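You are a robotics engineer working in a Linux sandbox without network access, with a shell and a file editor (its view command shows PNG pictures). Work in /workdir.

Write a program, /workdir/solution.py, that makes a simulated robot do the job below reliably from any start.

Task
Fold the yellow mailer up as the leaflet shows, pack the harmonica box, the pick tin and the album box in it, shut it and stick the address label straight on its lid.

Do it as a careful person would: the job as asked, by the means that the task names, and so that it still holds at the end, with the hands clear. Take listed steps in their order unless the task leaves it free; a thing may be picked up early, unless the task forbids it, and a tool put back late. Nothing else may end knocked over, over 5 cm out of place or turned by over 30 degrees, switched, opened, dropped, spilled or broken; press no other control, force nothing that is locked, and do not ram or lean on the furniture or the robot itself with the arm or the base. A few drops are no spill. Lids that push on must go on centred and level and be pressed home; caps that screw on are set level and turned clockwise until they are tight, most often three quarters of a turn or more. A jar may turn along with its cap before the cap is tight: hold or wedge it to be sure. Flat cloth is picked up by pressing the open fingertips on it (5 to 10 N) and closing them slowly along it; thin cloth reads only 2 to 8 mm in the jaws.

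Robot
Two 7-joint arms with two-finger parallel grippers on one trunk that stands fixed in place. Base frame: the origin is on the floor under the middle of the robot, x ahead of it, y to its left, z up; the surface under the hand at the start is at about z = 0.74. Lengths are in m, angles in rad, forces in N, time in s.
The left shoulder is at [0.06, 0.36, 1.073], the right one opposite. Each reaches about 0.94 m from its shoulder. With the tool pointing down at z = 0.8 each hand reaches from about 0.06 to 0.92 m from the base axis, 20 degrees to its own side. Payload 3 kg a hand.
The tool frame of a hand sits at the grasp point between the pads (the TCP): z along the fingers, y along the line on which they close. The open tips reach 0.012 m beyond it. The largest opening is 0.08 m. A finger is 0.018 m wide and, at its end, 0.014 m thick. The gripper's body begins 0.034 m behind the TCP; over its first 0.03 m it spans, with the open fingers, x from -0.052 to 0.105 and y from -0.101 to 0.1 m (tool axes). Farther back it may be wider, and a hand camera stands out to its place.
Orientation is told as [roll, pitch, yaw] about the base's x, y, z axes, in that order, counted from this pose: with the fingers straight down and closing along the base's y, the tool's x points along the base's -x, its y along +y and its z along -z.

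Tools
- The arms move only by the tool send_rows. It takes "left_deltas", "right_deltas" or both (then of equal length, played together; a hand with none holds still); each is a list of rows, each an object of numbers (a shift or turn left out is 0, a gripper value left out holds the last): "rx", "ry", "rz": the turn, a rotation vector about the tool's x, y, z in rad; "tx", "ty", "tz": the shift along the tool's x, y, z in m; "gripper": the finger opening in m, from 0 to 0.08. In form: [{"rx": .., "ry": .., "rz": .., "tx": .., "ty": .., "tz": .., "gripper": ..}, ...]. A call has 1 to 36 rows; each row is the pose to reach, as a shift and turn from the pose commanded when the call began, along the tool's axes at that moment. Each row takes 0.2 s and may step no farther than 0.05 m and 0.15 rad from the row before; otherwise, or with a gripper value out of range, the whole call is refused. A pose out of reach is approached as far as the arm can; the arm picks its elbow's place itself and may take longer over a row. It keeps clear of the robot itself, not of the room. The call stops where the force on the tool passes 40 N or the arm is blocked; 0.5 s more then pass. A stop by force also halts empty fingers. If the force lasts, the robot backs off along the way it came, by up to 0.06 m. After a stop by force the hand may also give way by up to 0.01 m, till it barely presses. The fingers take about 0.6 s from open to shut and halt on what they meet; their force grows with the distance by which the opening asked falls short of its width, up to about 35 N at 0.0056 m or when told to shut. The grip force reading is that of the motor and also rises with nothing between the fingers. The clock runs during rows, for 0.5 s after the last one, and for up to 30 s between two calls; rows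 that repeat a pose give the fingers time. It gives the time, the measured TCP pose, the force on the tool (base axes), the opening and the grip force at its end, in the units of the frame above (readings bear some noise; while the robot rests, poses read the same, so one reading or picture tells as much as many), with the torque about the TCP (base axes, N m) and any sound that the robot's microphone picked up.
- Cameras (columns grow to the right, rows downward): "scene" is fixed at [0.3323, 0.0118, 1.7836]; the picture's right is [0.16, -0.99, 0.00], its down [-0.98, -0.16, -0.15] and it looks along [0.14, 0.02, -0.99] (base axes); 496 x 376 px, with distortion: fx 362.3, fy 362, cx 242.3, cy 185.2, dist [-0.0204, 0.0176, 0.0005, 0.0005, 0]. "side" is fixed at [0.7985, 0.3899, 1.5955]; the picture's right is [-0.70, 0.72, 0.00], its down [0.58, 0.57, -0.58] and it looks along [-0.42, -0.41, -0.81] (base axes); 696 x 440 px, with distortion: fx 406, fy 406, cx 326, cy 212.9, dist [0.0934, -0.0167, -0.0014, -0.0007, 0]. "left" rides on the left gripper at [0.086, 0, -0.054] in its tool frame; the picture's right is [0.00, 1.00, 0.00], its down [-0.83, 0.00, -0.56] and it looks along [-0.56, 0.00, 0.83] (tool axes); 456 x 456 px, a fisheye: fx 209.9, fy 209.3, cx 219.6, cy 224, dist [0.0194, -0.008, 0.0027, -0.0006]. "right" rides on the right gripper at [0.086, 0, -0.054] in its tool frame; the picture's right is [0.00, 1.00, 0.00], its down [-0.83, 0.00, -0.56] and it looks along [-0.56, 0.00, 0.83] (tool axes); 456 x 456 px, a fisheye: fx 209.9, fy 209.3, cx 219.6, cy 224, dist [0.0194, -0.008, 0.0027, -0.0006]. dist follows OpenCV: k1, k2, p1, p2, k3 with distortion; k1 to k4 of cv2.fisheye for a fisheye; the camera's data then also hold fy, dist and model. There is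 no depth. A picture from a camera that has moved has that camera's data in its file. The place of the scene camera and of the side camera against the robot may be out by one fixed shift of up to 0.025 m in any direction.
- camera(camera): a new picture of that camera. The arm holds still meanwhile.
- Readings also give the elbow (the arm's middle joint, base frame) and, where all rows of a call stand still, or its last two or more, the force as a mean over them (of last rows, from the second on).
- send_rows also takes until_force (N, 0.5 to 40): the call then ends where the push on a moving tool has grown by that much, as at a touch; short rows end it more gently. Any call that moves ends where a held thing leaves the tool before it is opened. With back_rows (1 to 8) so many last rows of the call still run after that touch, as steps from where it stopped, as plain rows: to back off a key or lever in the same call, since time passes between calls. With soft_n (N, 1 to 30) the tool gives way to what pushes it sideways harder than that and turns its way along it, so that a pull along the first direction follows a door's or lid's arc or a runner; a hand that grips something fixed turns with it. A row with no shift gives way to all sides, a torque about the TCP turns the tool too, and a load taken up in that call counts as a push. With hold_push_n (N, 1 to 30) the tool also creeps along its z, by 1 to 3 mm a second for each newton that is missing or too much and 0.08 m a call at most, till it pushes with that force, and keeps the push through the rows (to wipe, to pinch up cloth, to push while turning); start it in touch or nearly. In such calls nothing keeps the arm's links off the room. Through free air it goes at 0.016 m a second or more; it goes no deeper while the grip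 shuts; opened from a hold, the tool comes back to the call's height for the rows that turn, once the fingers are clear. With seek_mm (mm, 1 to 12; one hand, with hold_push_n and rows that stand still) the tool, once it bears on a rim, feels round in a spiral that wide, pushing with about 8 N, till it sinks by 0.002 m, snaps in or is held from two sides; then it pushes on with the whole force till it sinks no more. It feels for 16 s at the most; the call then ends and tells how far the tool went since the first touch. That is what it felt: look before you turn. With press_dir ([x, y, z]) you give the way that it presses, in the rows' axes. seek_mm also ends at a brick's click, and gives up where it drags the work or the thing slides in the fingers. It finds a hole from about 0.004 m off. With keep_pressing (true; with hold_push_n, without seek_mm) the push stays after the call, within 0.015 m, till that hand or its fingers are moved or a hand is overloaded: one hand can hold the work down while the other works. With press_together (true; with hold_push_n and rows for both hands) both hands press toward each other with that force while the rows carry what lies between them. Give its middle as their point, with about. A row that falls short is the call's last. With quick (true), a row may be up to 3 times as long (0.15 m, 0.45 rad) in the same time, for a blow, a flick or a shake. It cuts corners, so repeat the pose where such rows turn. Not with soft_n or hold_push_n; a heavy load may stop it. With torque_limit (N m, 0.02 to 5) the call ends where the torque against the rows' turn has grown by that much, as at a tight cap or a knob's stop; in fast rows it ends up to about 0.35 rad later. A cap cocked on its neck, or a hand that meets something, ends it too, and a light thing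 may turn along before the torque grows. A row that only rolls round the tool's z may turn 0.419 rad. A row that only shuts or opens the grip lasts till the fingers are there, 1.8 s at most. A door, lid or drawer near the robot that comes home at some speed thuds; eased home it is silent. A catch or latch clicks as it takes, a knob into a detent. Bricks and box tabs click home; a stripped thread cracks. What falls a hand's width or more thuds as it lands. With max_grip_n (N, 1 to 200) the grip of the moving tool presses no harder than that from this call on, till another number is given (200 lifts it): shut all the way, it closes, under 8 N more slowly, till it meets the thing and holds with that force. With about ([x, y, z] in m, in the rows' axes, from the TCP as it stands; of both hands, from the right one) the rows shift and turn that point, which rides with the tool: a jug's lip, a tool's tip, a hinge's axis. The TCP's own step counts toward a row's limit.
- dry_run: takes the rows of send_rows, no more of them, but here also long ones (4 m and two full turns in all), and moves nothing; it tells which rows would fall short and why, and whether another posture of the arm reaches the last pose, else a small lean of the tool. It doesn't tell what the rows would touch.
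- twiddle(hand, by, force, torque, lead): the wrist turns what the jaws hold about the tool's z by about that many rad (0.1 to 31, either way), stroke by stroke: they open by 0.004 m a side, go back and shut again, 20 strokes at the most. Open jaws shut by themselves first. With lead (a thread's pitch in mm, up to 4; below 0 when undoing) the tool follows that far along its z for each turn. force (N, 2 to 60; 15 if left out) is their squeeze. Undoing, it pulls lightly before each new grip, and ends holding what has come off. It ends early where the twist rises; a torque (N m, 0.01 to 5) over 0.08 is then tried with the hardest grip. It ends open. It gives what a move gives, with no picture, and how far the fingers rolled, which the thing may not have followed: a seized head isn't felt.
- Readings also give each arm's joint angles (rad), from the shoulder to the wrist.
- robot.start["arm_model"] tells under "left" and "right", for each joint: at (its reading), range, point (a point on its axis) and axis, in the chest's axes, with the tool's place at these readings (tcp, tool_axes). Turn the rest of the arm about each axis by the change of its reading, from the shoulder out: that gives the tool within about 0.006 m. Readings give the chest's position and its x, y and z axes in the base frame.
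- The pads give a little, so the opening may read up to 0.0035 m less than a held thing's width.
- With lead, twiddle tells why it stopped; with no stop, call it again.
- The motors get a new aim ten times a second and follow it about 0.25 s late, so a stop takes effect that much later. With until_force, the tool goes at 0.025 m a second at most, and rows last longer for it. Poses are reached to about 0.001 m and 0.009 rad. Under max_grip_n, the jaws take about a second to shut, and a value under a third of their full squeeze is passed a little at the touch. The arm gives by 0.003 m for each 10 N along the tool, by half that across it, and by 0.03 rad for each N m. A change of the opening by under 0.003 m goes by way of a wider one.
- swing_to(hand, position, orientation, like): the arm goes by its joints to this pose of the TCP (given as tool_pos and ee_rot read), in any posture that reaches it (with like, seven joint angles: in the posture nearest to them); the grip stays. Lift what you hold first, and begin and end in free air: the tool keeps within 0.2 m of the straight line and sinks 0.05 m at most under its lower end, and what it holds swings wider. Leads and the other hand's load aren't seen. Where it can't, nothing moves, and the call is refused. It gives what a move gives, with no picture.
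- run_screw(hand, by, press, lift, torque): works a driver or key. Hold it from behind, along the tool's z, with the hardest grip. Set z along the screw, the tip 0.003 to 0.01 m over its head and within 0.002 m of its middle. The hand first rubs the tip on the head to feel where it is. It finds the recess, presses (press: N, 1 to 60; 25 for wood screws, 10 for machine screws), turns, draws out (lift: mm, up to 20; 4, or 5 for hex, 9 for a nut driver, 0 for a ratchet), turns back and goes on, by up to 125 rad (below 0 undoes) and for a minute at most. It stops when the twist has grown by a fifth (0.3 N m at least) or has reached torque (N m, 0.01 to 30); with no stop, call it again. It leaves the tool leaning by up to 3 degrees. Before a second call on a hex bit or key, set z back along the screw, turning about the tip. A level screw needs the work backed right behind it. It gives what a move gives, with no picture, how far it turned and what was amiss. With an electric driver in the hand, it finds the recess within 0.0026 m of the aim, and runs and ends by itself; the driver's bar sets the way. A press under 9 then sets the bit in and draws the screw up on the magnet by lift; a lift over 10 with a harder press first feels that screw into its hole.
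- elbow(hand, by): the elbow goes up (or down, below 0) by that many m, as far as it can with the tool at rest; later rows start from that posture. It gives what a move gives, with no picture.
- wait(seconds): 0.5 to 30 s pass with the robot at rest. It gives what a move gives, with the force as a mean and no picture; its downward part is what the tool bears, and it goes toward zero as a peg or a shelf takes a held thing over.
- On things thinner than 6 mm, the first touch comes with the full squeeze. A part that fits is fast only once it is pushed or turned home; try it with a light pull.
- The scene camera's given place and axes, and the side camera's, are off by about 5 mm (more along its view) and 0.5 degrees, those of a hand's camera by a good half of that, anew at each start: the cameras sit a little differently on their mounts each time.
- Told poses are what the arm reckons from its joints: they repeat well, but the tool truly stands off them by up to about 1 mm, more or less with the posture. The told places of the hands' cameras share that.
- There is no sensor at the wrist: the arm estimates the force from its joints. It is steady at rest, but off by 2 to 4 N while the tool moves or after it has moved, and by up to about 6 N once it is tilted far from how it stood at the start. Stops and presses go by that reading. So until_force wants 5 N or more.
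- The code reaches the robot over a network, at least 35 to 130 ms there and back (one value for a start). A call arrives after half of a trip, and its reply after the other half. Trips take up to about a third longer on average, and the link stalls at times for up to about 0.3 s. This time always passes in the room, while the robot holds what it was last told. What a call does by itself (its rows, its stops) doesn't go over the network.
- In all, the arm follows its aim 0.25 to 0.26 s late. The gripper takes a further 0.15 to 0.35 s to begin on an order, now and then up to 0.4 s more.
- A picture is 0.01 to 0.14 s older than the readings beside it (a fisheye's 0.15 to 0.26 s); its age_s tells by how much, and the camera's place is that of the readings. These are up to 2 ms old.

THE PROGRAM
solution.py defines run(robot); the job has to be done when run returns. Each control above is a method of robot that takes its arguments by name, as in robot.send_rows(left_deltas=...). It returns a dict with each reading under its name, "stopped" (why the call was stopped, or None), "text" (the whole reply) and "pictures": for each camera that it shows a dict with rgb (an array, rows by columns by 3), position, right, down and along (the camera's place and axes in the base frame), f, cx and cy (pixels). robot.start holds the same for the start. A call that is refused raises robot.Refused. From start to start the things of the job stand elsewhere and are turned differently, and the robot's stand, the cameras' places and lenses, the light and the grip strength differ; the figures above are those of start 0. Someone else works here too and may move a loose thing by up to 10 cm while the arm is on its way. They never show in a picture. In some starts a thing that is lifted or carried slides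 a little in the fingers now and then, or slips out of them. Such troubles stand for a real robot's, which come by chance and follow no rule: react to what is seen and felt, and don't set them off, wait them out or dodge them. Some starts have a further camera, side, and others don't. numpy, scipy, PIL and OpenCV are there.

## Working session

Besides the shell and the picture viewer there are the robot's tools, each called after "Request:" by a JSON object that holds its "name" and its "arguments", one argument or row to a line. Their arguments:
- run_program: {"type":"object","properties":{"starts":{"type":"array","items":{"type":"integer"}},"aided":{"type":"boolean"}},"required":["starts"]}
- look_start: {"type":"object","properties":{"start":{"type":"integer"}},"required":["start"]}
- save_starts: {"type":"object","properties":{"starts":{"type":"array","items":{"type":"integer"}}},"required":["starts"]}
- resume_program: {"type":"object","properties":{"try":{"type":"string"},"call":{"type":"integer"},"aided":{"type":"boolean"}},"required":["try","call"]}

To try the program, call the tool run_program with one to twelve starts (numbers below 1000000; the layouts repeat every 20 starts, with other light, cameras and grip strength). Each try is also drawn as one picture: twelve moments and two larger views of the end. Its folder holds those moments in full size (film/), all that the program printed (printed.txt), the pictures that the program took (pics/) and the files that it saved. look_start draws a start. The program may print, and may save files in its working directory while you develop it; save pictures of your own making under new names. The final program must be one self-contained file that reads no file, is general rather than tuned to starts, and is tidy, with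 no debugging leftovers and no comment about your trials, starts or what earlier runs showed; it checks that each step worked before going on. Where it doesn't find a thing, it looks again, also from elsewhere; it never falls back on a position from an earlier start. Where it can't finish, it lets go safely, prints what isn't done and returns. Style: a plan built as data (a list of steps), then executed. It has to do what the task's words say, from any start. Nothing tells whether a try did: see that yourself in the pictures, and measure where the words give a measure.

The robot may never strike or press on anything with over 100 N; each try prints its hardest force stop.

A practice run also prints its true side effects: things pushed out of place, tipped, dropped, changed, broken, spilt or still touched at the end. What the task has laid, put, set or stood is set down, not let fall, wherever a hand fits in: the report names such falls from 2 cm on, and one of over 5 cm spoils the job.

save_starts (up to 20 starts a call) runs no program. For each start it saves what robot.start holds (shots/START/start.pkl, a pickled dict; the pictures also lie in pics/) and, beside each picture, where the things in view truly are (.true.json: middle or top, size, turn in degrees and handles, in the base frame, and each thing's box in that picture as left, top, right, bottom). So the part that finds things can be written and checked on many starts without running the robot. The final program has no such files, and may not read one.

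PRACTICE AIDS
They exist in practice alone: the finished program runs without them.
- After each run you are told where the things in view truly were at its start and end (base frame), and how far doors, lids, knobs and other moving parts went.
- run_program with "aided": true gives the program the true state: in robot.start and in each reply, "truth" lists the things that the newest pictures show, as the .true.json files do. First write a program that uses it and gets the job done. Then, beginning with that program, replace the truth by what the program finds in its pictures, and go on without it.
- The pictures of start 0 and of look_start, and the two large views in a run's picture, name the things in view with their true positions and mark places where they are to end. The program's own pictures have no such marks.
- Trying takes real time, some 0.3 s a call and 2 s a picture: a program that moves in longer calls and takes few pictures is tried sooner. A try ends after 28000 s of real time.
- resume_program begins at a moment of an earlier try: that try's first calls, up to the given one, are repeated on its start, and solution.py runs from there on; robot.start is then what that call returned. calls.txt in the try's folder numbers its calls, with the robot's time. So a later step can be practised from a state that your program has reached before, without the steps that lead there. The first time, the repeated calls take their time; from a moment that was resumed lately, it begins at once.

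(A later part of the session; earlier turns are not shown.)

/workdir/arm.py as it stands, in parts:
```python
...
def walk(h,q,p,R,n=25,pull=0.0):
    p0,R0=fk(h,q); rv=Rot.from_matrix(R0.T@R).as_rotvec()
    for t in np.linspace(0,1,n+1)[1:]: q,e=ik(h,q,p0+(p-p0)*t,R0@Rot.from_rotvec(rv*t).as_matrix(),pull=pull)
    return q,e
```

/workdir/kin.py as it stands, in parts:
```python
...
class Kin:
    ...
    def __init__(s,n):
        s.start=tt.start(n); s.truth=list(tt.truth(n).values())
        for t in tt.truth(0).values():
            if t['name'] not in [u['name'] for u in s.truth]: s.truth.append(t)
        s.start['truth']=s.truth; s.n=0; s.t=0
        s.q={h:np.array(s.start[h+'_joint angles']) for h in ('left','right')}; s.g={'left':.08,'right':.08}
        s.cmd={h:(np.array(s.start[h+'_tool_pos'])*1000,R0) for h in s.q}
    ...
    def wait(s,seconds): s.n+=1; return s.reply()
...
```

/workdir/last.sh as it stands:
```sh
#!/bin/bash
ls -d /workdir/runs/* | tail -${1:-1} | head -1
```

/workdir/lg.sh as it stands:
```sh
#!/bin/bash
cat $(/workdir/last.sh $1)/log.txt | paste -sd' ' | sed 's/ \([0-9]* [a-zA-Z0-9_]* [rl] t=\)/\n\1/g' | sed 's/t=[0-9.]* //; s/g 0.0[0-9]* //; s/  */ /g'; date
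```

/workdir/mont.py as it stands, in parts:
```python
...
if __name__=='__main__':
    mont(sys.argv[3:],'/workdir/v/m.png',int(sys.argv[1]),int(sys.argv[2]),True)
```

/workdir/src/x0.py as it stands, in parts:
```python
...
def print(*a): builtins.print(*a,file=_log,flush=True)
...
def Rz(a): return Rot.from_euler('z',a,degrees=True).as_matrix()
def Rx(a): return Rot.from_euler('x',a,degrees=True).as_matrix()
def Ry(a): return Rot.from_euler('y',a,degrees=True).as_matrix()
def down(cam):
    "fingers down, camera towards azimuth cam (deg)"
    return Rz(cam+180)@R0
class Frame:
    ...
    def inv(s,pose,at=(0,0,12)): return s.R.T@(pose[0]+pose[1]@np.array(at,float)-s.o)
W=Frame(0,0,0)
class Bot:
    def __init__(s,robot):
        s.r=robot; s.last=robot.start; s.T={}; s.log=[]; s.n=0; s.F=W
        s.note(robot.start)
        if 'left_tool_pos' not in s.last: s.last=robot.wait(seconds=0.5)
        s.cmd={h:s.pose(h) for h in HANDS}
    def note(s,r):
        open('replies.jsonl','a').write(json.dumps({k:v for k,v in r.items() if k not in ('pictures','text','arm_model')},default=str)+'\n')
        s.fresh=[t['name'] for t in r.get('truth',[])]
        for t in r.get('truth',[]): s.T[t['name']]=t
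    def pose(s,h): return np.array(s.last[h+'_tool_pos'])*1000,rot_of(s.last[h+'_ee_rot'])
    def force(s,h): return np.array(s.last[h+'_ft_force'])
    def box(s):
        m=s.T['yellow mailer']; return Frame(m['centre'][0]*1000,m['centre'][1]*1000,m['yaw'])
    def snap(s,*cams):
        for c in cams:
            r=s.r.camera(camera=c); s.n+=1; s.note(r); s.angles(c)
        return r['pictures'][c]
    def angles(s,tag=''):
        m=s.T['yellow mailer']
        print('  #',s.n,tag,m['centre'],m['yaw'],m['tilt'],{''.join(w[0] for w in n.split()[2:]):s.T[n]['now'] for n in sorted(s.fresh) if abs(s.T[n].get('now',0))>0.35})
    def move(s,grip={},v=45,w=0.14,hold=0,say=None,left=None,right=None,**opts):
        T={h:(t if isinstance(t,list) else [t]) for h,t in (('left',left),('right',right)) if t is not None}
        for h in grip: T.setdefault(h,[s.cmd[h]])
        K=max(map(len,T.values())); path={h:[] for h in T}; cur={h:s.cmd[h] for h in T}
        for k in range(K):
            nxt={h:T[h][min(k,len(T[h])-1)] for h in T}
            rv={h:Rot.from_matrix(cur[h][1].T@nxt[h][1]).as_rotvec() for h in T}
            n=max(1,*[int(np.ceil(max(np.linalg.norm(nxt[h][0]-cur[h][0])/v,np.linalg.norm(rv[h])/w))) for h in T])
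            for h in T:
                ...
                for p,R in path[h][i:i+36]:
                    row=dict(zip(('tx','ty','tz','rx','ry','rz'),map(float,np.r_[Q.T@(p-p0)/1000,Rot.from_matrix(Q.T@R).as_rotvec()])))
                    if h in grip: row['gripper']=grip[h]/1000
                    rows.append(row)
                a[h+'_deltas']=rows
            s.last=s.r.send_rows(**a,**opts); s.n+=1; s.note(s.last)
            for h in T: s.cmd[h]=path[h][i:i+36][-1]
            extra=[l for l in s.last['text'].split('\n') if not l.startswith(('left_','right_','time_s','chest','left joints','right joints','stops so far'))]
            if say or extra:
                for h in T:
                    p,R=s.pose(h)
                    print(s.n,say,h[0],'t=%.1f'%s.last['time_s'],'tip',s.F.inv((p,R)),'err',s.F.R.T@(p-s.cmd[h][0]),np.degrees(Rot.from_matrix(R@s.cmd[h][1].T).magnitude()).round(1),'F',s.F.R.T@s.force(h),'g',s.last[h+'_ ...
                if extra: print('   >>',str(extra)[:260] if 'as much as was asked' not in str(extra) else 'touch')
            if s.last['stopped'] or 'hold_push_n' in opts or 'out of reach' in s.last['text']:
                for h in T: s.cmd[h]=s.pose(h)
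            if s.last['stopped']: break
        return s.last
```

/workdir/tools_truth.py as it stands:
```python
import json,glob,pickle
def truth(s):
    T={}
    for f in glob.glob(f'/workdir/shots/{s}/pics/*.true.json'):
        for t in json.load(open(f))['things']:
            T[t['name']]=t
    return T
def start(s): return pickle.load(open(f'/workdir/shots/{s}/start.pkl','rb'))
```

View /workdir/start0/pics/000_side.png

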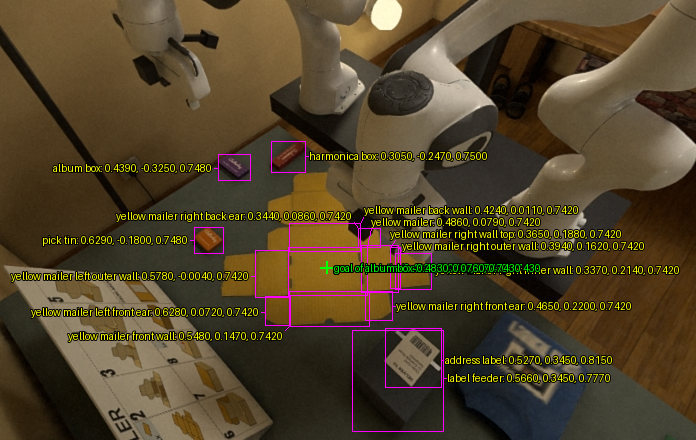

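```bash
cd /workdir && ls v runs runs/012* && python3 -c "
import tools_truth as tt, json
for k,v in tt.truth(0).items(): print(json.dumps(v))
" | cut -c1-420; cat runs/012*/printed.txt | head -50
```

```text
runs:
002_start7
003_start9
004_start9
005_start9
006_start9
007_start9
008_start9
009_start9
010_start9
011_start14
012_start14

runs/012_start14:
calls.txt
film
film.png
log.txt
pics
printed.txt
replies.jsonl
solution.py

v:
m.png
m2.png
scenes0.png
scenes1.png
{"name": "yellow mailer", "centre": [0.486, 0.079, 0.742], "size": [0.176, 0.113, 0.003], "yaw": 138.0, "tilt": 0, "foot_top_z": [0.74, 0.743], "box": [102, 90, 214, 211]}
{"name": "harmonica box", "centre": [0.305, -0.247, 0.75], "size": [0.106, 0.032, 0.02], "yaw": 3.0, "tilt": 0, "foot_top_z": [0.74, 0.76], "box": [-11, 57, 40, 133]}
{"name": "yellow mailer inside", "top": [0.483, 0.076, 0.743], "size": [0.132, 0.086], "yaw": 138.0}
{"name": "pick tin", "centre": [0.629, -0.18, 0.748], "size": [0.058, 0.044, 0.016], "yaw": 91.0, "tilt": 0, "foot_top_z": [0.74, 0.756], "box": [50, 219, 75, 238]}
{"name": "album box", "centre": [0.439, -0.325, 0.748], "size": [0.085, 0.04, 0.016], "yaw": 93.0, "tilt": 0, "foot_top_z": [0.74, 0.756], "box": [-13, 146, 17, 176]}
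{"name": "address label", "centre": [0.527, 0.345, 0.815], "size": [0.062, 0.088, 0.0], "yaw": -90.0, "tilt": 0, "foot_top_z": [0.814, 0.816], "box": [297, 169, 348, 223]}
{"name": "yellow mailer right front ear", "centre": [0.465, 0.22, 0.742], "handles": [[0.448, 0.23, 0.742]], "moves": "turns", "axis": [0.67, 0.74, 0.0], "pivot": [0.485, 0.205, 0.742], "now": -0.0, "shut_open": [90.0, 0.0], "box": [213, 119, 260, 167]}
{"name": "yellow mailer front wall", "centre": [0.548, 0.147, 0.742], "moves": "turns", "axis": [0.74, -0.67, 0.0], "pivot": [0.524, 0.121, 0.742], "now": -0.0, "shut_open": [90.0, 0.0], "box": [153, 140, 245, 229]}
{"name": "yellow mailer right outer wall", "centre": [0.394, 0.162, 0.742], "moves": "turns", "axis": [0.67, 0.74, 0.0], "pivot": [0.421, 0.138, 0.742], "now": 0.0, "shut_open": [90.0, 0.0], "box": [153, 57, 247, 141]}
{"name": "label feeder", "centre": [0.566, 0.345, 0.777], "size": [0.12, 0.118, 0.075], "yaw": -90.0, "tilt": 0, "foot_top_z": [0.74, 0.815], "box": [268, 172, 354, 249]}
{"name": "yellow mailer right wall top", "centre": [0.365, 0.188, 0.742], "moves": "turns", "axis": [0.67, 0.74, 0.0], "pivot": [0.368, 0.186, 0.742], "now": -0.0, "shut_open": [90.0, 0.0], "box": [186, 56, 247, 104]}
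{"name": "yellow mailer right inner wall", "centre": [0.337, 0.214, 0.742], "handles": [[0.317, 0.232, 0.742]], "moves": "turns", "axis": [0.67, 0.74, 0.0], "pivot": [0.363, 0.191, 0.742], "now": -0.0, "shut_open": [90.0, 0.0], "box": [189, 27, 280, 104]}
{"name": "yellow mailer right back ear", "centre": [0.344, 0.086, 0.742], "handles": [[0.332, 0.102, 0.742]], "moves": "turns", "axis": [0.67, 0.74, 0.0], "pivot": [0.361, 0.067, 0.742], "now": -0.0, "shut_open": [90.0, 0.0], "box": [118, 48, 178, 100]}
{"name": "yellow mailer left front ear", "centre": [0.628, 0.072, 0.742], "handles": [[0.64, 0.056, 0.742]], "moves": "turns", "axis": [-0.67, -0.74, 0.0], "pivot": [0.611, 0.091, 0.742], "now": -0.0, "shut_open": [90.0, 0.0], "box": [143, 210, 180, 240]}
{"name": "yellow mailer back wall", "centre": [0.424, 0.011, 0.742], "moves": "turns", "axis": [-0.74, 0.67, 0.0], "pivot": [0.448, 0.037, 0.742], "now": -0.0, "shut_open": [90.0, 0.0], "box": [74, 65, 161, 178]}
{"name": "yellow mailer left outer wall", "centre": [0.578, -0.004, 0.742], "moves": "turns", "axis": [-0.67, -0.74, 0.0], "pivot": [0.551, 0.02, 0.742], "now": 0.0, "shut_open": [90.0, 0.0], "box": [90, 173, 153, 233]}
```

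```bash
cd /workdir && tail -8 runs/012*/calls.txt | cut -c1-150; tail -12 runs/012*/log.txt | cut -c1-200
cat src/x0.py > solution.py; cat >> solution.py <<'E'
def run(robot):
    b=Bot(robot); b.snap('right'); B=b.F=b.box(); b.angles()
    L=down(90)
    H=Rx(-25)@down(90)
    def fw(): return b.T['yellow mailer front wall']['now']
    def rep(): print('     L',B.R.T@b.force('left'), b.T['yellow mailer']['centre'],b.T['yellow mailer']['yaw'],b.T['yellow mailer']['tilt'],fw())
    L2=Rx(50)@L
    b.move(left=B((0,35,15),H),v=5)
    b.move(left=B((0,50,15),H),v=5)
    b.move(left=B((0,50,2.5),H),v=2)
    for k in range(3):
        b.move(right=B((0,-25,45),L2,at=(9,0,12)),say='push',v=10,hold=2); rep()
        if k==0: b.note(robot.wait(seconds=20)); rep()
        b.move(right=B((0,-110,45),L2,at=(9,0,12)),v=20,hold=2); rep()
    def arc(a,r=58,al=25):
        a=np.radians(a); return B((0,-56.5-r*np.cos(a)-2*np.sin(a),1.5+r*np.sin(a)-2*np.cos(a)),Rx(al)@L,at=(0,0,12))
    for a in (140,150,160,170,176):
        b.move(right=[arc(x,al=35) for x in list(range(60,a,15))+[a]],say='arc%d'%a,v=8,hold=2); rep()
        if a==170: b.snap('right','side')
        b.move(right=[arc(x,al=35) for x in list(range(60,a,15))[::-1]],say='back',v=15,hold=2); rep()
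    b.snap('side','right')
E
```

```text
28 60.6 s wait
29 62.0 s send_rows
30 64.8 s send_rows
31 67.1 s send_rows
32 72.7 s wait
33 74.1 s send_rows
34 74.2 s camera
35 74.3 s camera
     L [0.6 3.2 8. ] [0.557, 0.033, 0.741] 21.0 0 43.4
     L [0.6 3.2 8. ] [0.557, 0.033, 0.741] 21.0 0 43.4
23 push r t=52.8 tip [  0.3 -47.8  37.6] err [ 0.3 -2.  -0.5] 0.2 F [ 1.3 -2.7 -2.2] g 0.0399
     L [-0.1  3.5  6.7] [0.557, 0.033, 0.742] 21.0 0 110.7
     L [-0.1  3.5  7.5] [0.557, 0.033, 0.741] 21.0 0 54.9
     L [-0.1  3.5  7.5] [0.557, 0.033, 0.741] 21.0 0 54.9
26 push r t=64.8 tip [  0.2 -32.   37.7] err [ 0.1 -1.2 -0.4] 0.1 F [-1.5 -4.9 -1. ] g 0.0399
     L [0.1 4.7 7.7] [0.557, 0.033, 0.741] 21.0 0 126.7
     L [0.1 4.4 8. ] [0.557, 0.033, 0.741] 21.0 0 64.3
     L [0.1 4.4 8. ] [0.557, 0.033, 0.741] 21.0 0 64.3
  # 29 side [0.557, 0.033, 0.741] 21.0 0 {'fw': 64.3, 'low': 0.4}
  # 30 right [0.557, 0.033, 0.741] 21.0 0 {'fw': 64.3, 'low': 0.4}
```

```bash
cd /workdir && sed -i 's/H=Rx(-25)@down(90)/H=Rx(-35)@down(90)/; s/al=35/al=45/g; s/(0,50,2.5)/(0,50,4)/' solution.py
```

```text
(no output)
```

Request:
{"name": "resume_program", "arguments": {
  "try": "012_start14",
  "call": 32,
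  "aided": true
}}

```text
start 14: the program ran to its end; ended at 152 s after 25 calls; force stops 1, the hardest at 50 N; side effects: order box is still touched; picture: runs/013_start14/film.png
truly, at the start (base frame, m): yellow mailer middle [0.559, 0.024, 0.742], turned 20.0 degrees; harmonica box middle [0.431, -0.228, 0.75], turned -3.0 degrees; yellow mailer inside top [0.558, 0.028, 0.743], turned 20.0 degrees; pick tin middle [0.763, -0.146, 0.748], turned -1.0 degrees; album box middle [0.612, -0.251, 0.748], turned 49.0 degrees; address label middle [0.699, 0.291, 0.815], turned -79.0 degrees; yellow mailer right lid wing middle [0.596, 0.23, 0.742], turned to -0.0 degrees (shut 90.0, open 0.0); label feeder middle [0.738, 0.298, 0.777], turned -79.0 degrees; yellow mailer right back ear middle [0.633, 0.146, 0.742], turned to -0.0 degrees (shut 90.0, open 0.0); yellow mailer lid middle [0.498, 0.196, 0.742], turned to -0.0 degrees (shut 90.0, open 0.0); yellow mailer tuck flap middle [0.469, 0.277, 0.741], turned to 0.0 degrees (shut 90.0, open 0.0); yellow mailer back wall middle [0.528, 0.111, 0.742], turned to -0.0 degrees (shut 90.0, open 0.0); yellow mailer right outer wall middle [0.676, 0.065, 0.742], turned to 0.0 degrees (shut 90.0, open 0.0); yellow mailer right wall top middle [0.712, 0.078, 0.742], turned to -0.0 degrees (shut 90.0, open 0.0); yellow mailer left lid wing middle [0.401, 0.161, 0.742], turned to -0.0 degrees (shut 90.0, open 0.0); yellow mailer right inner wall middle [0.749, 0.091, 0.742], turned to -0.0 degrees (shut 90.0, open 0.0)
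truly, at the end (base frame, m): yellow mailer middle [0.557, 0.035, 0.741], turned 21.0 degrees; harmonica box middle [0.431, -0.228, 0.75], turned -3.0 degrees; yellow mailer inside top [0.555, 0.039, 0.743], turned 21.0 degrees; pick tin middle [0.763, -0.146, 0.748], turned -1.0 degrees; album box middle [0.612, -0.251, 0.748], turned 49.0 degrees; address label middle [0.699, 0.291, 0.815], turned -79.0 degrees; yellow mailer back wall middle [0.524, 0.121, 0.742], turned to 0.0 degrees (shut 90.0, open 0.0); yellow mailer front wall middle [0.576, -0.016, 0.777], turned to 92.2 degrees (shut 90.0, open 0.0); yellow mailer left front ear middle [0.484, -0.068, 0.776], turned to -37.5 degrees (shut 90.0, open 0.0); yellow mailer right front ear middle [0.68, 0.007, 0.776], turned to -37.1 degrees (shut 90.0, open 0.0); yellow mailer right back ear middle [0.627, 0.159, 0.742], turned to 0.0 degrees (shut 90.0, open 0.0); yellow mailer left back ear middle [0.421, 0.081, 0.742], turned to 0.1 degrees (shut 90.0, open 0.0); yellow mailer lid middle [0.492, 0.206, 0.742], turned to -0.0 degrees (shut 90.0, open 0.0); yellow mailer right outer wall middle [0.673, 0.08, 0.742], turned to 0.1 degrees (shut 90.0, open 0.0); yellow mailer left outer wall middle [0.441, -0.009, 0.742], turned to 0.1 degrees (shut 90.0, open 0.0); yellow mailer right lid wing middle [0.588, 0.242, 0.742], turned to 0.0 degrees (shut 90.0, open 0.0)
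truly, parts that move: yellow mailer right lid wing turns from 90 (shut) to 0 (open) degrees: -0 at the start, -0 to -0 on the way, 0 at the end; yellow mailer right back ear turns from 90 (shut) to 0 (open) degrees: -0 at the start, -0 to -0 on the way, 0 at the end; yellow mailer lid turns from 90 (shut) to 0 (open) degrees: -0 at the start, -0 to -0 on the way, -0 at the end; yellow mailer tuck flap turns from 90 (shut) to 0 (open) degrees: 0 at the start, 0 to 0 on the way, 0 at the end; yellow mailer back wall turns from 90 (shut) to 0 (open) degrees: -0 at the start, -0 to 6.7 on the way, 0 at the end; yellow mailer right outer wall turns from 90 (shut) to 0 (open) degrees: 0 at the start, 0 to 0.8 on the way, 0.1 at the end; yellow mailer right wall top turns from 90 (shut) to 0 (open) degrees: -0 at the start, -0 to -0 on the way, -0 at the end; yellow mailer left lid wing turns from 90 (shut) to 0 (open) degrees: -0 at the start, -0 to -0 on the way, -0 at the end
```

```bash
cd /workdir && ./lg.sh
```

```text
 # 1 right [0.557, 0.033, 0.741] 21.0 0 {'fw': 64.3, 'low': 0.4} # 1 [0.557, 0.033, 0.741] 21.0 0 {'fw': 64.3, 'low': 0.4}
5 push r tip [ -0.8 -32. 38.2] err [-0.8 -1.3 0.1] 0.2 F [-3.3 -3.3 -1.4] L [-1.8 3.2 19.3] [0.555, 0.035, 0.745] 21.0 4 125.6 L [-1.8 3.2 19.3] [0.555, 0.035, 0.745] 21.0 4 125.7 L [-0.8 2.9 18.8] [0.556, 0.035, 0.742] 21.0 0 73.9
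7 push r tip [ -0.5 -31.2 38.2] err [-0.5 -0.4 0.1] 0.2 F [ 0.7 -4. -0.9] L [-0.7 3.1 19. ] [0.555, 0.035, 0.745] 21.0 3 125.8 L [-0.3 3. 17.9] [0.556, 0.035, 0.742] 21.0 0 73.9
9 push r tip [ -0.7 -31.6 38.2] err [-0.7 -0.8 0.1] 0.2 F [-0.4 -1.6 -0.2] L [-1.7 3.6 18.4] [0.556, 0.035, 0.744] 21.0 3 125.5 L [-1.5 2.9 18.6] [0.556, 0.035, 0.742] 21.0 0 73.9
11 arc140 r tip [ 0.1 -16.3 41. ] err [ 0. -2.9 0.7] 0.4 F [-2.6 -4.2 1.4] L [-1.2 2.7 18. ] [0.556, 0.035, 0.742] 21.0 0 135.7
12 back r tip [ -0.3 -87. 50.6] err [-0.2 0.3 -0.1] 0.3 F [-0.9 1.1 -1.7] L [-0.8 1.5 17.9] [0.556, 0.035, 0.742] 21.0 0 76.7
13 arc150 r tip [ 0.2 -11.5 36.1] err [ 0.2 -4.1 4. ] 0.5 F [-7.8 -8.4 10.5] L [-0. 1.8 17.2] [0.556, 0.035, 0.741] 21.0 0 143.7
14 back r tip [ -0.5 -86.5 50.7] err [-0.5 0.8 -0. ] 0.3 F [-0.3 1.2 0.2] L [-1.3 2.2 17.2] [0.556, 0.035, 0.742] 21.0 0 80.2
15 arc160 r tip [ 0.4 -7.3 31. ] err [ 0.4 -4.5 7.8] 0.4 F [-5.8 -7. 17.1] L [-0.3 1.7 16.1] [0.556, 0.035, 0.741] 21.0 0 151.9
16 back r tip [ -0.7 -86.6 51.1] err [-0.6 0.6 0.4] 0.3 F [-1. 1.7 0.8] L [-0.8 2.3 17.1] [0.556, 0.035, 0.742] 21.0 0 84.6
17 arc170 r tip [ 0.1 -4.1 24.6] err [ 0.1 -4.4 11.1] 0.4 F [-10.6 -7.6 28.6] L [-0.1 2.3 15.8] [0.556, 0.035, 0.741] 21.0 0 160.6 # 18 right [0.556, 0.035, 0.741] 21.0 0 {'fw': 160.6, 'lfe': -72.0, 'rfe': -70.9} # 19 side [0.556, 0.035, 0.741] 21.0 0 {'fw': 160.6, 'lfe': -72.0, 'rfe': -70.9}
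20 back r tip [ -0.4 -87.2 50.6] err [-0.4 0.1 -0.1] 0.2 F [-2.4 2. 0.1] L [-1.2 2.7 17.2] [0.556, 0.035, 0.742] 21.0 0 90.2
21 arc176 r tip [ 0.7 -4.6 26.9] err [ 0.7 -5.7 19.5] 0.5 F [-4.3 0.2 8.9] >> ['stopped in row 18 (right hand): the force on the tool passed its limit at 50 N (the readings are from after the stop); the commanded pose is now the measured one'] L [0.2 3. 1.5] [0.557, 0.035, 0.741] 21.0 0 158.0
22 back r tip [ 0.1 -86.3 47.1] err [ 0.1 0.9 -3.6] 0.4 F [-2.5 0.7 0. ] L [0.1 2.8 2.4] [0.557, 0.035, 0.741] 21.0 0 92.2 # 23 side [0.557, 0.035, 0.741] 21.0 0 {'fw': 92.2, 'lfe': -37.5, 'rfe': -37.1} # 24 right [0.557, 0.035, 0.741] 21.0 0 {'fw': 92.2, 'lfe': -37.5, 'rfe': -37.1}
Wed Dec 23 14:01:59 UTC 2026
```

```bash
cd /workdir
cat > sim.py <<'E'
"own rough model of blank + two hands; same API as the robot (aided)."
import numpy as np, mujoco, cv2, sys
from scipy.spatial.transform import Rotation as Rot
from scipy.spatial import ConvexHull
sys.path.insert(0,'/workdir'); import arm
R0=np.diag([-1.,1,-1]); HANDS=('left','right')
def rect(x0,x1,y0,y1): return [(x0,y0),(x1,y0),(x1,y1),(x0,y1)]
P={'base':(None,(0,0),None,rect(-88,88,-56.5,56.5),0),
 'fw':('base',(0,-56.5),(-1,0),rect(-85,85,-127.5,-56.5),170),'bw':('base',(0,56.5),(1,0),rect(-85,85,56.5,127.5),170),
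 'l':('bw',(0,127.5),(1,0),rect(-77,77,127.5,237),154),
 'tf':('l',(0,237),(1,0),[(-72,237),(72,237),(72,283),(67,296),(54,301),(-54,301),(-67,296),(-72,283)],144)}
FULL={'fw':'front wall','bw':'back wall','l':'lid','tf':'tuck flap'}
for c,n,s in (('r','right',1),('l','left',-1)):
    m=lambda L,t=1:[(s*x,t*y) for x,y in L]
    ear=[(85,59.5),(137,59.5),(137,110),(112,124),(85,126)]
    P[c+'fe']=('fw',(s*85,-90),(0,-s),m(ear,-1),66); P[c+'be']=('bw',(s*85,90),(0,-s),m(ear),66)
    P[c+'ow']=('base',(s*88,0),(0,-s),m(rect(88,159.3,-57,57)),113)
    P[c+'wt']=(c+'ow',(s*159.3,0),(0,-s),m(rect(159.3,166.2,-54,54)),108)
    P[c+'iw']=(c+'wt',(s*166.2,0),(0,-s),m([(166.2,-53),(235.5,-51),(235.5,51),(166.2,53)]),106)
    P[c+'lw']=('l',(s*77,180),(0,-s),m([(77,131),(100,137),(120,150),(133,165),(138,177),(138,209),(77,230)]),99)
    for k,v in dict(fe='front ear',be='back ear',ow='outer wall',wt='wall top',iw='inner wall',lw='lid wing').items(): FULL[c+k]=n+' '+v
def box(x0,x1,y0,y1,z0,z1): return [(x,y,z) for x in (x0,x1) for y in (y0,y1) for z in (z0,z1)]
HG={'body':box(-21,21,-101,101,-105,-34),'flange':box(-32,32,-32,32,-112,-90),'block':box(-52,-21,-17,17,-85,-45),'cam':box(80,116,-16,16,-88,-51),'stalk':box(25,85,-8,8,-95,-74),
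    'wrist':[(45*np.cos(a),45*np.sin(a),z) for a in np.arange(0,6.28,.785) for z in (-112,-250)]}
def finger(s): return {'tip':[(x*a,s*y,z) for x in (-1,1) for a,y,z in ((8.5,0,11),(7.5,1,12),(7.5,12.5,12),(9,14,10),(9,14,-7),(8.5,0,-7))],
    'shank':[(x*a,s*y,z) for x in (-1,1) for a,y,z in ((9,1,-7),(9,14,-7),(10,26,-22),(10.5,26,-34),(10.5,2,-34))]}
def f3(v): return ' '.join('%.5f'%(x/1000) for x in np.ravel(v))
class Sim:
    class Refused(Exception): pass
    def __init__(s,x=450,y=0,yaw=0,ang={},rest={},k=0.00135,keep=.62,mu=1.0,mup=.5,rho=165,hands=None,err=(0,0,0),lock=()):
        s.V={}; s.keep=keep; s.err=err; s.k=k
        def geom(n,V,att): s.V[n]=np.array(V,float); return '<geom name="%s" type="mesh" mesh="%s" %s/>'%(n,n,att)
        def body(n):
            par,piv,ax,poly,L=P[n]
            j='<freejoint/>' if par is None else '<joint name="%s" pos="%s" axis="%d %d 0" stiffness="%f" damping="%f" armature="1e-5" range="-170 175"/>'%(n,f3([*piv,0]),*ax,k*L,k*L*.03)
            return '<body name="%s">%s%s%s</body>'%(n,j,geom(n,[(a,b,z) for a,b in poly for z in (-1.5,1.5)],'density="%f" friction="%f"'%(rho,mup)),''.join(body(c) for c in P if P[c][0]==n))
        H=''
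        for h in 'LR':
            att='contype="2" conaffinity="1" mass="0.01" priority="2" friction="%f"'
            H+='<body name="%s" gravcomp="1"><inertial pos="0 0 0" mass="3" diaginertia=".03 .03 .03"/>'%h+''.join('<joint name="%s%d" type="slide" axis="%s" stiffness="3000" damping="300"/>'%(h,i,a) for i,a in enumerate(('1 0 0','0 1 0','0 0 1')))+'<joint type="ball" stiffness="33" damping="3.3"/>'
            H+=''.join(geom(h+n,V,att%.5) for n,V in HG.items())
            for t,sg in (('+',1),('-',-1)):
                H+='<body gravcomp="1"><joint name="%s%s" type="slide" axis="0 %d 0" armature="1" damping="250" range="0 .04"/>'%(h,t,sg)+''.join(geom(h+n+t,V,att%(mu if n=='tip' else .6)) for n,V in finger(sg).items())+'</body>'
            H+='</body>'
        B=body('base')
        xml='<mujoco><option timestep="0.002" integrator="implicitfast" cone="elliptic" impratio="10"/><default><geom solref="0.005 1" solimp=".98 .999 .0005"/></default><asset>%s</asset><worldbody><geom name="table" type="plane" size="2 2 1" pos="0 0 .74" friction=".4" priority="1"/>%s%s</worldbody><equality>%s</equality><actuator>%s</actuator></mujoco>'%(
            ''.join('<mesh name="%s" vertex="%s"/>'%(n,f3(V)) for n,V in s.V.items()),B,H,''.join('<joint joint1="%s+" joint2="%s-" solref=".005 1" solimp=".99 .999 .001"/>'%(h,h) for h in 'LR'),
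            ''.join('<position joint="%s%s" kp="12500" forcerange="-35 35"/>'%(h,t) for h in 'LR' for t in '+-'))
        s.m=m=mujoco.MjModel.from_xml_string(xml); s.d=d=mujoco.MjData(m)
        s.names=[n for n in P if n!='base']; s.adr=np.array([m.joint(n).qposadr[0] for n in s.names]); s.locked=set()
        d.qpos[:3]=x/1000,y/1000,.7415; d.qpos[3:7]=np.cos(np.radians(yaw)/2),0,0,np.sin(np.radians(yaw)/2)
        for n,a in zip(s.names,s.adr): d.qpos[a]=np.radians(ang.get(n,0)); m.qpos_spring[a]=np.radians(rest.get(n,ang.get(n,0)))
        s.ha={h:m.joint(h[0].upper()+'0').qposadr[0] for h in HANDS}; s.g={h:.08 for h in HANDS}
        s.cmd={'left':(np.array([480,300,1050.]),R0),'right':(np.array([480,-300,1050.]),R0)}
        s.q={h:arm.walk(h,np.array([0.082,-0.208,0.08,2.29,0.019,1.058,0.152]),*s.cmd[h])[0] for h in HANDS}
        for h in HANDS:
            s.aim(h,*s.cmd[h]); a=s.ha[h]; d.qpos[a:a+7]=m.qpos_spring[a:a+7]; d.qpos[a+7:a+9]=.04
        s.gn=[m.geom(i).name for i in range(m.ngeom)]; s.touch={}; s.n=0; s.film=[]; s.warn=[]; s.hull={}; s.kin=True; s.every=None
        s.step(50); s.start=s.reply()
    def aim(s,h,p,R):
        a=s.ha[h]; s.m.qpos_spring[a:a+3]=p/1000; s.m.qpos_spring[a+3:a+7]=np.roll(Rot.from_matrix(R).as_quat(),1)
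        i=2*HANDS.index(h); s.d.ctrl[i:i+2]=s.g[h]/2 if s.g[h]>0 else -.003
    def step(s,n):
        m,d=s.m,s.d; f=np.zeros(6)
        for _ in range(n//10):
            mujoco.mj_step(m,d,10)
            q=d.qpos[s.adr]; r=m.qpos_spring[s.adr]; e=q-r
            y=np.radians(7)+np.abs(r)*(1/s.keep-1); ex=np.sign(e)*np.maximum(np.abs(e)-y,0)*s.keep
            m.qpos_spring[s.adr]=r+ex*.02/1.5
            for c in 'lr':
                I=[s.names.index(c+t) for t in ('ow','wt','iw')]; a=np.degrees(q[I])
                if c not in s.locked and abs(a[0]-90)<6 and abs(a.sum()-270)<3 and abs(a[1]-90)<25:
                    s.locked.add(c); s.touch['CLICK'+c]=1
                    for t in ('ow','wt','iw'): m.joint(c+t).stiffness[0]=8; m.dof_damping[m.joint(c+t).dofadr[0]]=.1
                if c in s.locked: m.qpos_spring[s.adr[I]]=np.pi/2
        T={}
        for i,(a,b) in enumerate(d.contact.geom[:d.ncon]):
            a,b=sorted((s.gn[a],s.gn[b]))
            if b=='table' and a[0] not in 'LR' or a=='table': continue
            mujoco.mj_contactForce(m,d,i,f); T[a+':'+b]=T.get(a+':'+b,0)+f[0]
        for k,v in T.items(): s.touch[k]=max(s.touch.get(k,0),v)
    def F(s,h): a=s.ha[h]; return 3000*(s.d.qpos[a:a+3]-s.m.qpos_spring[a:a+3])
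    def angles(s): return {n:round(float(np.degrees(s.d.qpos[a])),1) for n,a in zip(s.names,s.adr)}
    def reply(s,stopped=None):
        d=s.d; r=dict(time_s=d.time,stopped=stopped,text=stopped or 'time_s',pictures={c:None for c in ('left','right','scene','side')})
        for h in HANDS:
            a=s.ha[h]; R=Rot.from_quat(np.roll(d.qpos[a+3:a+7],-1)).as_matrix()
            r.update({h+'_tool_pos':list(d.qpos[a:a+3]),h+'_ee_rot':list(Rot.from_matrix(R@R0).as_euler('xyz')),h+'_ft_force':list(s.F(h)),h+'_gripper_width':round(float(d.qpos[a+7:a+9].sum()),4),h+'_joint angles':list(s.q[h])})
        R=Rot.from_quat(np.roll(d.qpos[3:7],-1)).as_matrix()
        r['truth']=[dict(name='yellow mailer',centre=[round(float(v),4) for v in d.qpos[:3]+np.r_[s.err[:2],0]/1000],yaw=round(float(np.degrees(np.arctan2(R[1,0],R[0,0])))+s.err[2],1),tilt=round(float(np.degrees(np.arccos(min(1,R[2,2]))))))]+[dict(name='yellow mailer '+FULL[n],now=v) for n,v in s.angles().items()]
        r['touch']={k:round(float(v),1) for k,v in s.touch.items() if v>(.15 if k[0] in 'LRC' else 4)}; s.touch={}
        return r
    def send_rows(s,left_deltas=None,right_deltas=None,**k):
        s.n+=1; D={h:r for h,r in (('left',left_deltas),('right',right_deltas)) if r}; c0=dict(s.cmd); G=(999,); E=0; stop=None
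        for i in range(len(list(D.values())[0])):
            old=dict(s.cmd)
            for h,r in D.items():
                r=r[i]; p,R=c0[h]; s.cmd[h]=(p+R@[r.get(a,0)*1000 for a in ('tx','ty','tz')],R@Rot.from_rotvec([r.get(a,0) for a in ('rx','ry','rz')]).as_matrix()); s.g[h]=r.get('gripper',s.g[h])
                if s.kin: s.q[h],e=arm.ik(h,s.q[h],*s.cmd[h]); E=max(E,e)
            if s.kin: G=min(G,arm.gap(s.q['left'],s.q['right'])+(i,))
            rv={h:Rot.from_matrix(old[h][1].T@s.cmd[h][1]).as_rotvec() for h in D}
            for t in (.25,.5,.75,1):
                for h in D: s.aim(h,old[h][0]+(s.cmd[h][0]-old[h][0])*t,old[h][1]@Rot.from_rotvec(rv[h]*t).as_matrix())
                s.step(30 if t in (.25,.75) else 20)
            if s.every and i%s.every==0: s.shot('%d.%d'%(s.n,i))
            for h in HANDS:
                a=s.m.joint(h[0].upper()+'0').dofadr[0]
                if np.linalg.norm(s.d.qfrc_constraint[a:a+3])>40: stop='FORCE STOP %s row %d'%(h,i)
            if stop:
                for h in HANDS: a=s.ha[h]; s.cmd[h]=(s.d.qpos[a:a+3]*1000,s.cmd[h][1]); s.aim(h,*s.cmd[h])
                break
        for _ in range(5): s.step(50)
        r=s.reply(stop)
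        if G[0]<15 or E>1: r['touch']['KIN']=(G,round(E,1))
        return r
    def camera(s,camera): s.n+=1; s.shot(str(s.n)); return s.reply()
    def wait(s,seconds):
        s.n+=1
        for _ in range(int(seconds*5)): s.step(100)
        return s.reply()
    def shot(s,tag): s.film.append((tag,s.d.xpos.copy(),s.d.xmat.copy()))
    def draw(s,fr,az,el,sc=1.0,W=400,Hh=330,c=(0,20,90)):
        "view in the box frame of the first picture; az=-90 looks from the front"
        tag,xp,xm=fr; Rb=s.film[0][2][1].reshape(3,3); Rb=Rot.from_euler('z',np.arctan2(Rb[1,0],Rb[0,0])).as_matrix(); o=s.film[0][1][1]*1000
        a,e=np.radians([az,el]); w=np.array([np.cos(a)*np.cos(e),np.sin(a)*np.cos(e),np.sin(e)]); u=np.array([-np.sin(a),np.cos(a),0]); M=np.array([u,-np.cross(w,u),w])
        im=np.full((Hh,W,3),235,np.uint8); Z=np.full((Hh,W),-1e9); ID=np.zeros((Hh,W),int); YY,XX=np.mgrid[:Hh,:W]
        for gi,(n,V) in enumerate(s.V.items()):
            b=s.m.geom(n).bodyid[0]; X=((V@xm[b].reshape(3,3).T+xp[b]*1000-o)@Rb-c)@M.T*sc+[W/2,Hh/2,0]
            if n not in s.hull: s.hull[n]=ConvexHull(V).simplices
            col=np.array((230,150,120) if n[0]=='L' else (130,130,240) if n[0]=='R' else (60,200,240))
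            for t in s.hull[n]:
                T=X[t]; N=np.cross(T[1]-T[0],T[2]-T[0]); N/=np.linalg.norm(N)+1e-9
                if N@(T[0]-X.mean(0))<0: N=-N
                if N[2]<.02: continue
                k=np.zeros((Hh,W),np.uint8); cv2.fillConvexPoly(k,np.round(T[:,:2]).astype(np.int32),1); yy,xx=np.nonzero(k)
                z=np.clip(T[0,2]-(N[0]*(xx-T[0,0])+N[1]*(yy-T[0,1]))/N[2],T[:,2].min(),T[:,2].max()); g=z>Z[yy,xx]; yy,xx=yy[g],xx[g]
                Z[yy,xx]=z[g]; ID[yy,xx]=gi+1; im[yy,xx]=col*(.6+.4*max(0,N@[.4,-.5,.77]))
        im[1:,1:][(ID[1:,1:]!=ID[:-1,1:])|(ID[1:,1:]!=ID[1:,:-1])]=40
        if el==0: im[int(Hh/2+(c[2]+1.5)*sc):]//=2
        cv2.putText(im,tag,(3,12),0,.45,(0,0,0)); im[:,-1]=0; return im
    def sheet(s,views,cols=4,sel=None,**k):
        ims=[s.draw(f,*v,**k) for f in (s.film if sel is None else [s.film[i] for i in sel]) for v in views]
        while len(ims)%cols: ims.append(ims[0]*0)
        cv2.imwrite('/workdir/v/m.png',np.vstack([np.hstack(ims[i:i+cols]) for i in range(0,len(ims),cols)]))
E
python3 - <<'E'
import re
s=open('/workdir/src/x0.py').read()
# compact logging that serves both the real robot and the model
a=s.index("            if say or extra:"); b=s.index("            if s.last['stopped'] or 'hold_push_n'")
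s=s[:a]+'''            if say or extra or s.last.get('touch'):
                print(s.n,say,*['%s e%s F%s g%.0f'%(h[0],ints(s.F.R.T@(s.pose(h)[0]-s.cmd[h][0])),ints(s.F.R.T@s.force(h)),s.last[h+'_gripper_width']*1000) for h in T],s.state(),str(s.last.get('touch','')).replace("'",""))
                if extra: print('   >>',str(extra)[:200] if 'as much as was asked' not in str(extra) else 'touch')
'''+s[b:]
a=s.index("    def angles(s"); b=s.index("    def move(s")
s=s[:a]+'''    def state(s,full=False):
        m=s.T['yellow mailer']; A={''.join(w[0] for w in n.split()[2:]):s.T[n]['now'] for n in sorted(s.T) if 'now' in s.T[n]}; s.A=A
        A['box']='%s/%.0f/%d'%(ints(np.array(m['centre'])*1000-[0,0,741.5]),m['yaw'],m['tilt'])
        ch={k:v for k,v in A.items() if (v!=s.shown.get(k) or full if k=='box' else abs(v-(0 if full else s.shown.get(k,0)))>0.9)}; s.shown.update(ch)
        return ' '.join('%s=%s'%(k,v if k=='box' else round(v)) for k,v in ch.items())
    def angles(s,tag=''): print('  #',s.n,tag,s.state(True))
    def wait(s,t): s.last=s.r.wait(seconds=t); s.n+=1; s.note(s.last)
'''+s[b:]
s=s.replace("s.n=0; s.F=W","s.n=0; s.F=W; s.shown={}").replace("W=Frame(0,0,0)","W=Frame(0,0,0)\ndef ints(v): return '('+','.join('%d'%round(x) for x in v)+')'")
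s=s.replace("s.note(r); s.angles(c)\n","s.note(r)\n        s.angles(c)\n")
open('/workdir/src/x0.py','w').write(s)
E
cat > lg.sh <<'E'
#!/bin/bash
cat $(/workdir/last.sh $1)/log.txt; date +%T
E
cat > go.sh <<'E'
#!/bin/bash
# go.sh FILE 'Sim args' 'after code' : x0+FILE -> solution.py, run on own model
cat /workdir/src/x0.py /workdir/src/$1 > /workdir/solution.py; mkdir -p /tmp/w; cd /tmp/w; rm -f replies.jsonl
[ -z "$2" ] && exit
python3 -c "
import sys; sys.path.insert(0,'/workdir')
from sim import *; import solution as S
s=Sim($2); S.${4:-run(s)}
$3"; cat log.txt
E
chmod +x go.sh
cat > src/e1.py <<'E'
def run(robot):
    b=Bot(robot); B=b.F=b.box(); b.angles()
    L=down(90); H=Rx(-35)@down(90)
    def K(psi,phi,al): return Rz(psi)@Rx(al)@Ry(phi)@L
    f1=(8.5,-25,12); f2=(8.5,25,12)
    b.move(left=B((0,30,150),H),right=B((0,-200,200),down(100)),grip={'left':70,'right':40})
    b.move(left=B((0,40,18),H),right=B((0,-150,60),L))
    b.move(right=B((-25,-133,6),K(-5,0,0),f1))
    b.move(right=B((-25,-133,0.2),K(-5,0,0),f1),left=B((0,40,2.5),H),v=2,say='press')
    b.move(right=[B((-25,-124,0.2),K(-5,0,0),f1),B((-25,-122,9.5),K(-5,9,0),f1)],v=2,say='f1')
    b.move(right=B((25,-117,1.7),K(3,9,0),f2),v=2,w=0.05,say='f2')
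    b.move(right=[B((25,y,z),K(3,9,al),f2) for y,z,al in ((-115,8,10),(-111,14,25),(-106,20,40),(-100,26,45),(-95,32,45),(-90,38,45))],v=3,say='up'); b.snap('side')
    def arc(a,r=58,al=45):
        a=np.radians(a); return B((0,-56.5-r*np.cos(a)-2*np.sin(a),1.5+r*np.sin(a)-2*np.cos(a)),Rx(al)@L,at=(0,0,12))
    b.move(right=[arc(x) for x in range(60,151,15)],say='arc',v=8,hold=2); b.wait(6); b.snap('side')
    b.move(right=[arc(x) for x in range(150,59,-15)],say='back',v=15,hold=2); b.snap('side')
E
time ./go.sh e1.py "x=500" "s.sheet([(0,0),(-50,30)],3)"
```

```text
  # 0  box=(500,0,0)/0/0
4 press l e(0,-1,6) F(0,-3,19) g70 r e(0,0,0) F(0,0,0) g40 box=(500,0,0)/-0/0 {Lcam:l: 19.3}
5 f1 r e(0,-3,0) F(-1,-10,1) g40 fw=9 box=(500,2,0)/-0/0 {Lcam:l: 19.2, Rtip-:fw: 10.5}
6 f2 r e(1,-5,1) F(2,-16,2) g40 box=(501,4,0)/0/0 {Rtip-:fw: 10.8, Lcam:l: 19.1, Rtip+:fw: 18.4}
7 up r e(0,0,0) F(0,-1,0) g40 bw=10 fw=24 box=(501,5,10)/0/10 {Rtip+:fw: 15.9, Lcam:l: 18.5, Rshank+:fw: 6.5, Ltip+:base: 3.6, Ltip-:base: 2.8}
  # 8 side bw=10 fw=24 box=(501,5,10)/0/10
9 arc r e(0,-15,11) F(0,-6,3) g40 bw=6 fw=120 box=(501,15,6)/0/6 {Ltip+:base: 7.0, Ltip-:base: 4.6, Rshank+:fw: 1.4, Lcam:l: 44.6, Rshank-:fw: 1.4, Rtip+:fw: 7.8, Rtip-:fw: 14.1, base:rfe: 26.3, base:lfe: 26.3, rfe:row: 5.6, lfe:low: 5.2}
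   >> ['FORCE STOP left row 13']
  # 11 side bw=6 fw=120 box=(501,16,6)/0/6
12 back r e(0,2,-1) F(0,0,0) g40 bw=0 fw=72 box=(501,23,0)/0/0 {Rtip+:fw: 1.0, Rtip-:fw: 6.9, Lcam:l: 20.6, base:rfe: 5.7, base:lfe: 5.7}
  # 13 side fw=72 box=(501,23,0)/0/0
real	0m9.247s
user	0m9.118s
sys	0m0.142s
```

View /workdir/v/m.png

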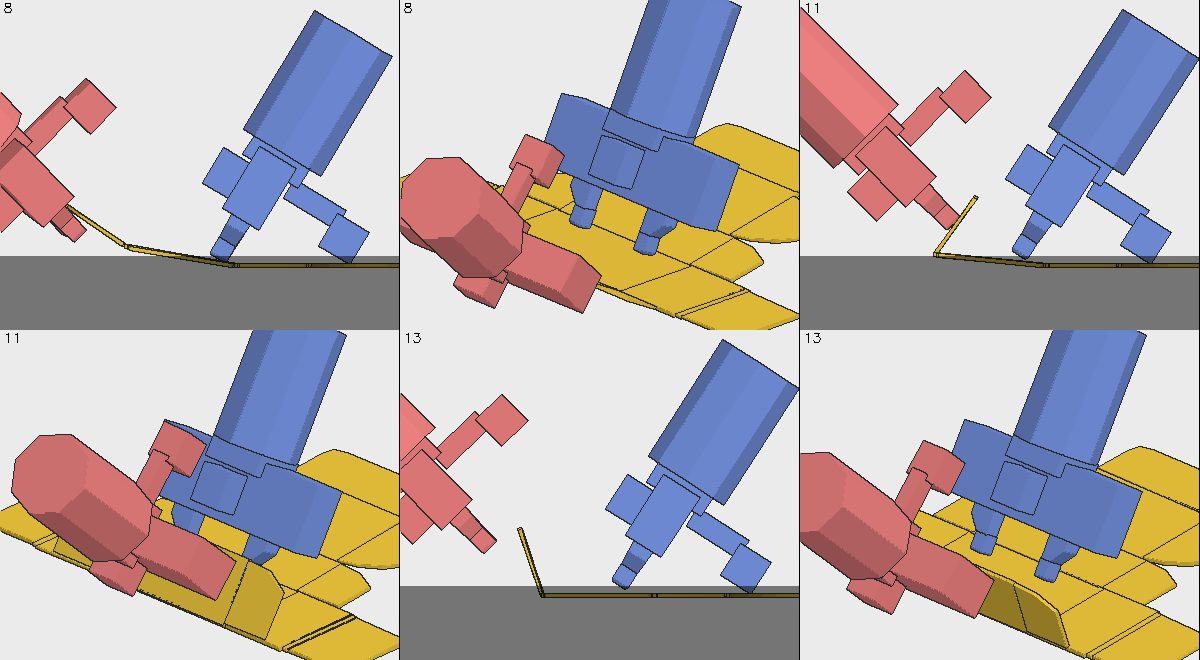

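```bash
cd /workdir
python3 - <<'E'
import tools_truth as tt, numpy as np, cv2, sim
names=set(); ims=[]
for s in range(20):
    T=tt.truth(s); names|={n for n in T if 'mailer' not in n}
    im=np.full((225,300,3),255,np.uint8)
    def px(P): P=np.array(P); return np.c_[150-P[:,1]/4,250-P[:,0]/4].astype(np.int32)
    def pl(t,poly):
        a=np.radians(t['yaw']); R=np.array([[np.cos(a),-np.sin(a)],[np.sin(a),np.cos(a)]]); return px(np.array(poly)@R.T+np.array(t['centre'][:2])*1000)
    for x in (200,400,600,800): cv2.polylines(im,[px([(x,-600),(x,600)])],0,(220,220,220))
    for y in (-400,-200,0,200,400): cv2.polylines(im,[px([(0,y),(1000,y)])],0,(220,220,220))
    for n,p in sim.P.items(): cv2.fillPoly(im,[pl(T['yellow mailer'],p[3])],(0,160,220) if n=='base' else (60,210,250))
    for n,t in T.items():
        if 'mailer' in n or 'size' not in t or 'centre' not in t: continue
        a,b=np.array(t['size'][:2])*500
        cv2.polylines(im,[pl(t,sim.rect(-a,a,-b,b))],1,{'harmonica box':(0,0,255),'pick tin':(0,100,255),'album box':(200,0,150),'address label':(0,160,0)}.get(n,(0,0,0)),2)
    cv2.putText(im,str(s),(3,14),0,.5,(0,0,0)); im[-1]=0; im[:,-1]=0; ims.append(im)
print(names)
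cv2.imwrite('v/m.png',np.vstack([np.hstack(ims[i:i+5]) for i in range(0,20,5)]))
E
```

```text
{'pick tin', 'address label', 'leaflet', 'harmonica box', 'album box', 'label feeder'}
```

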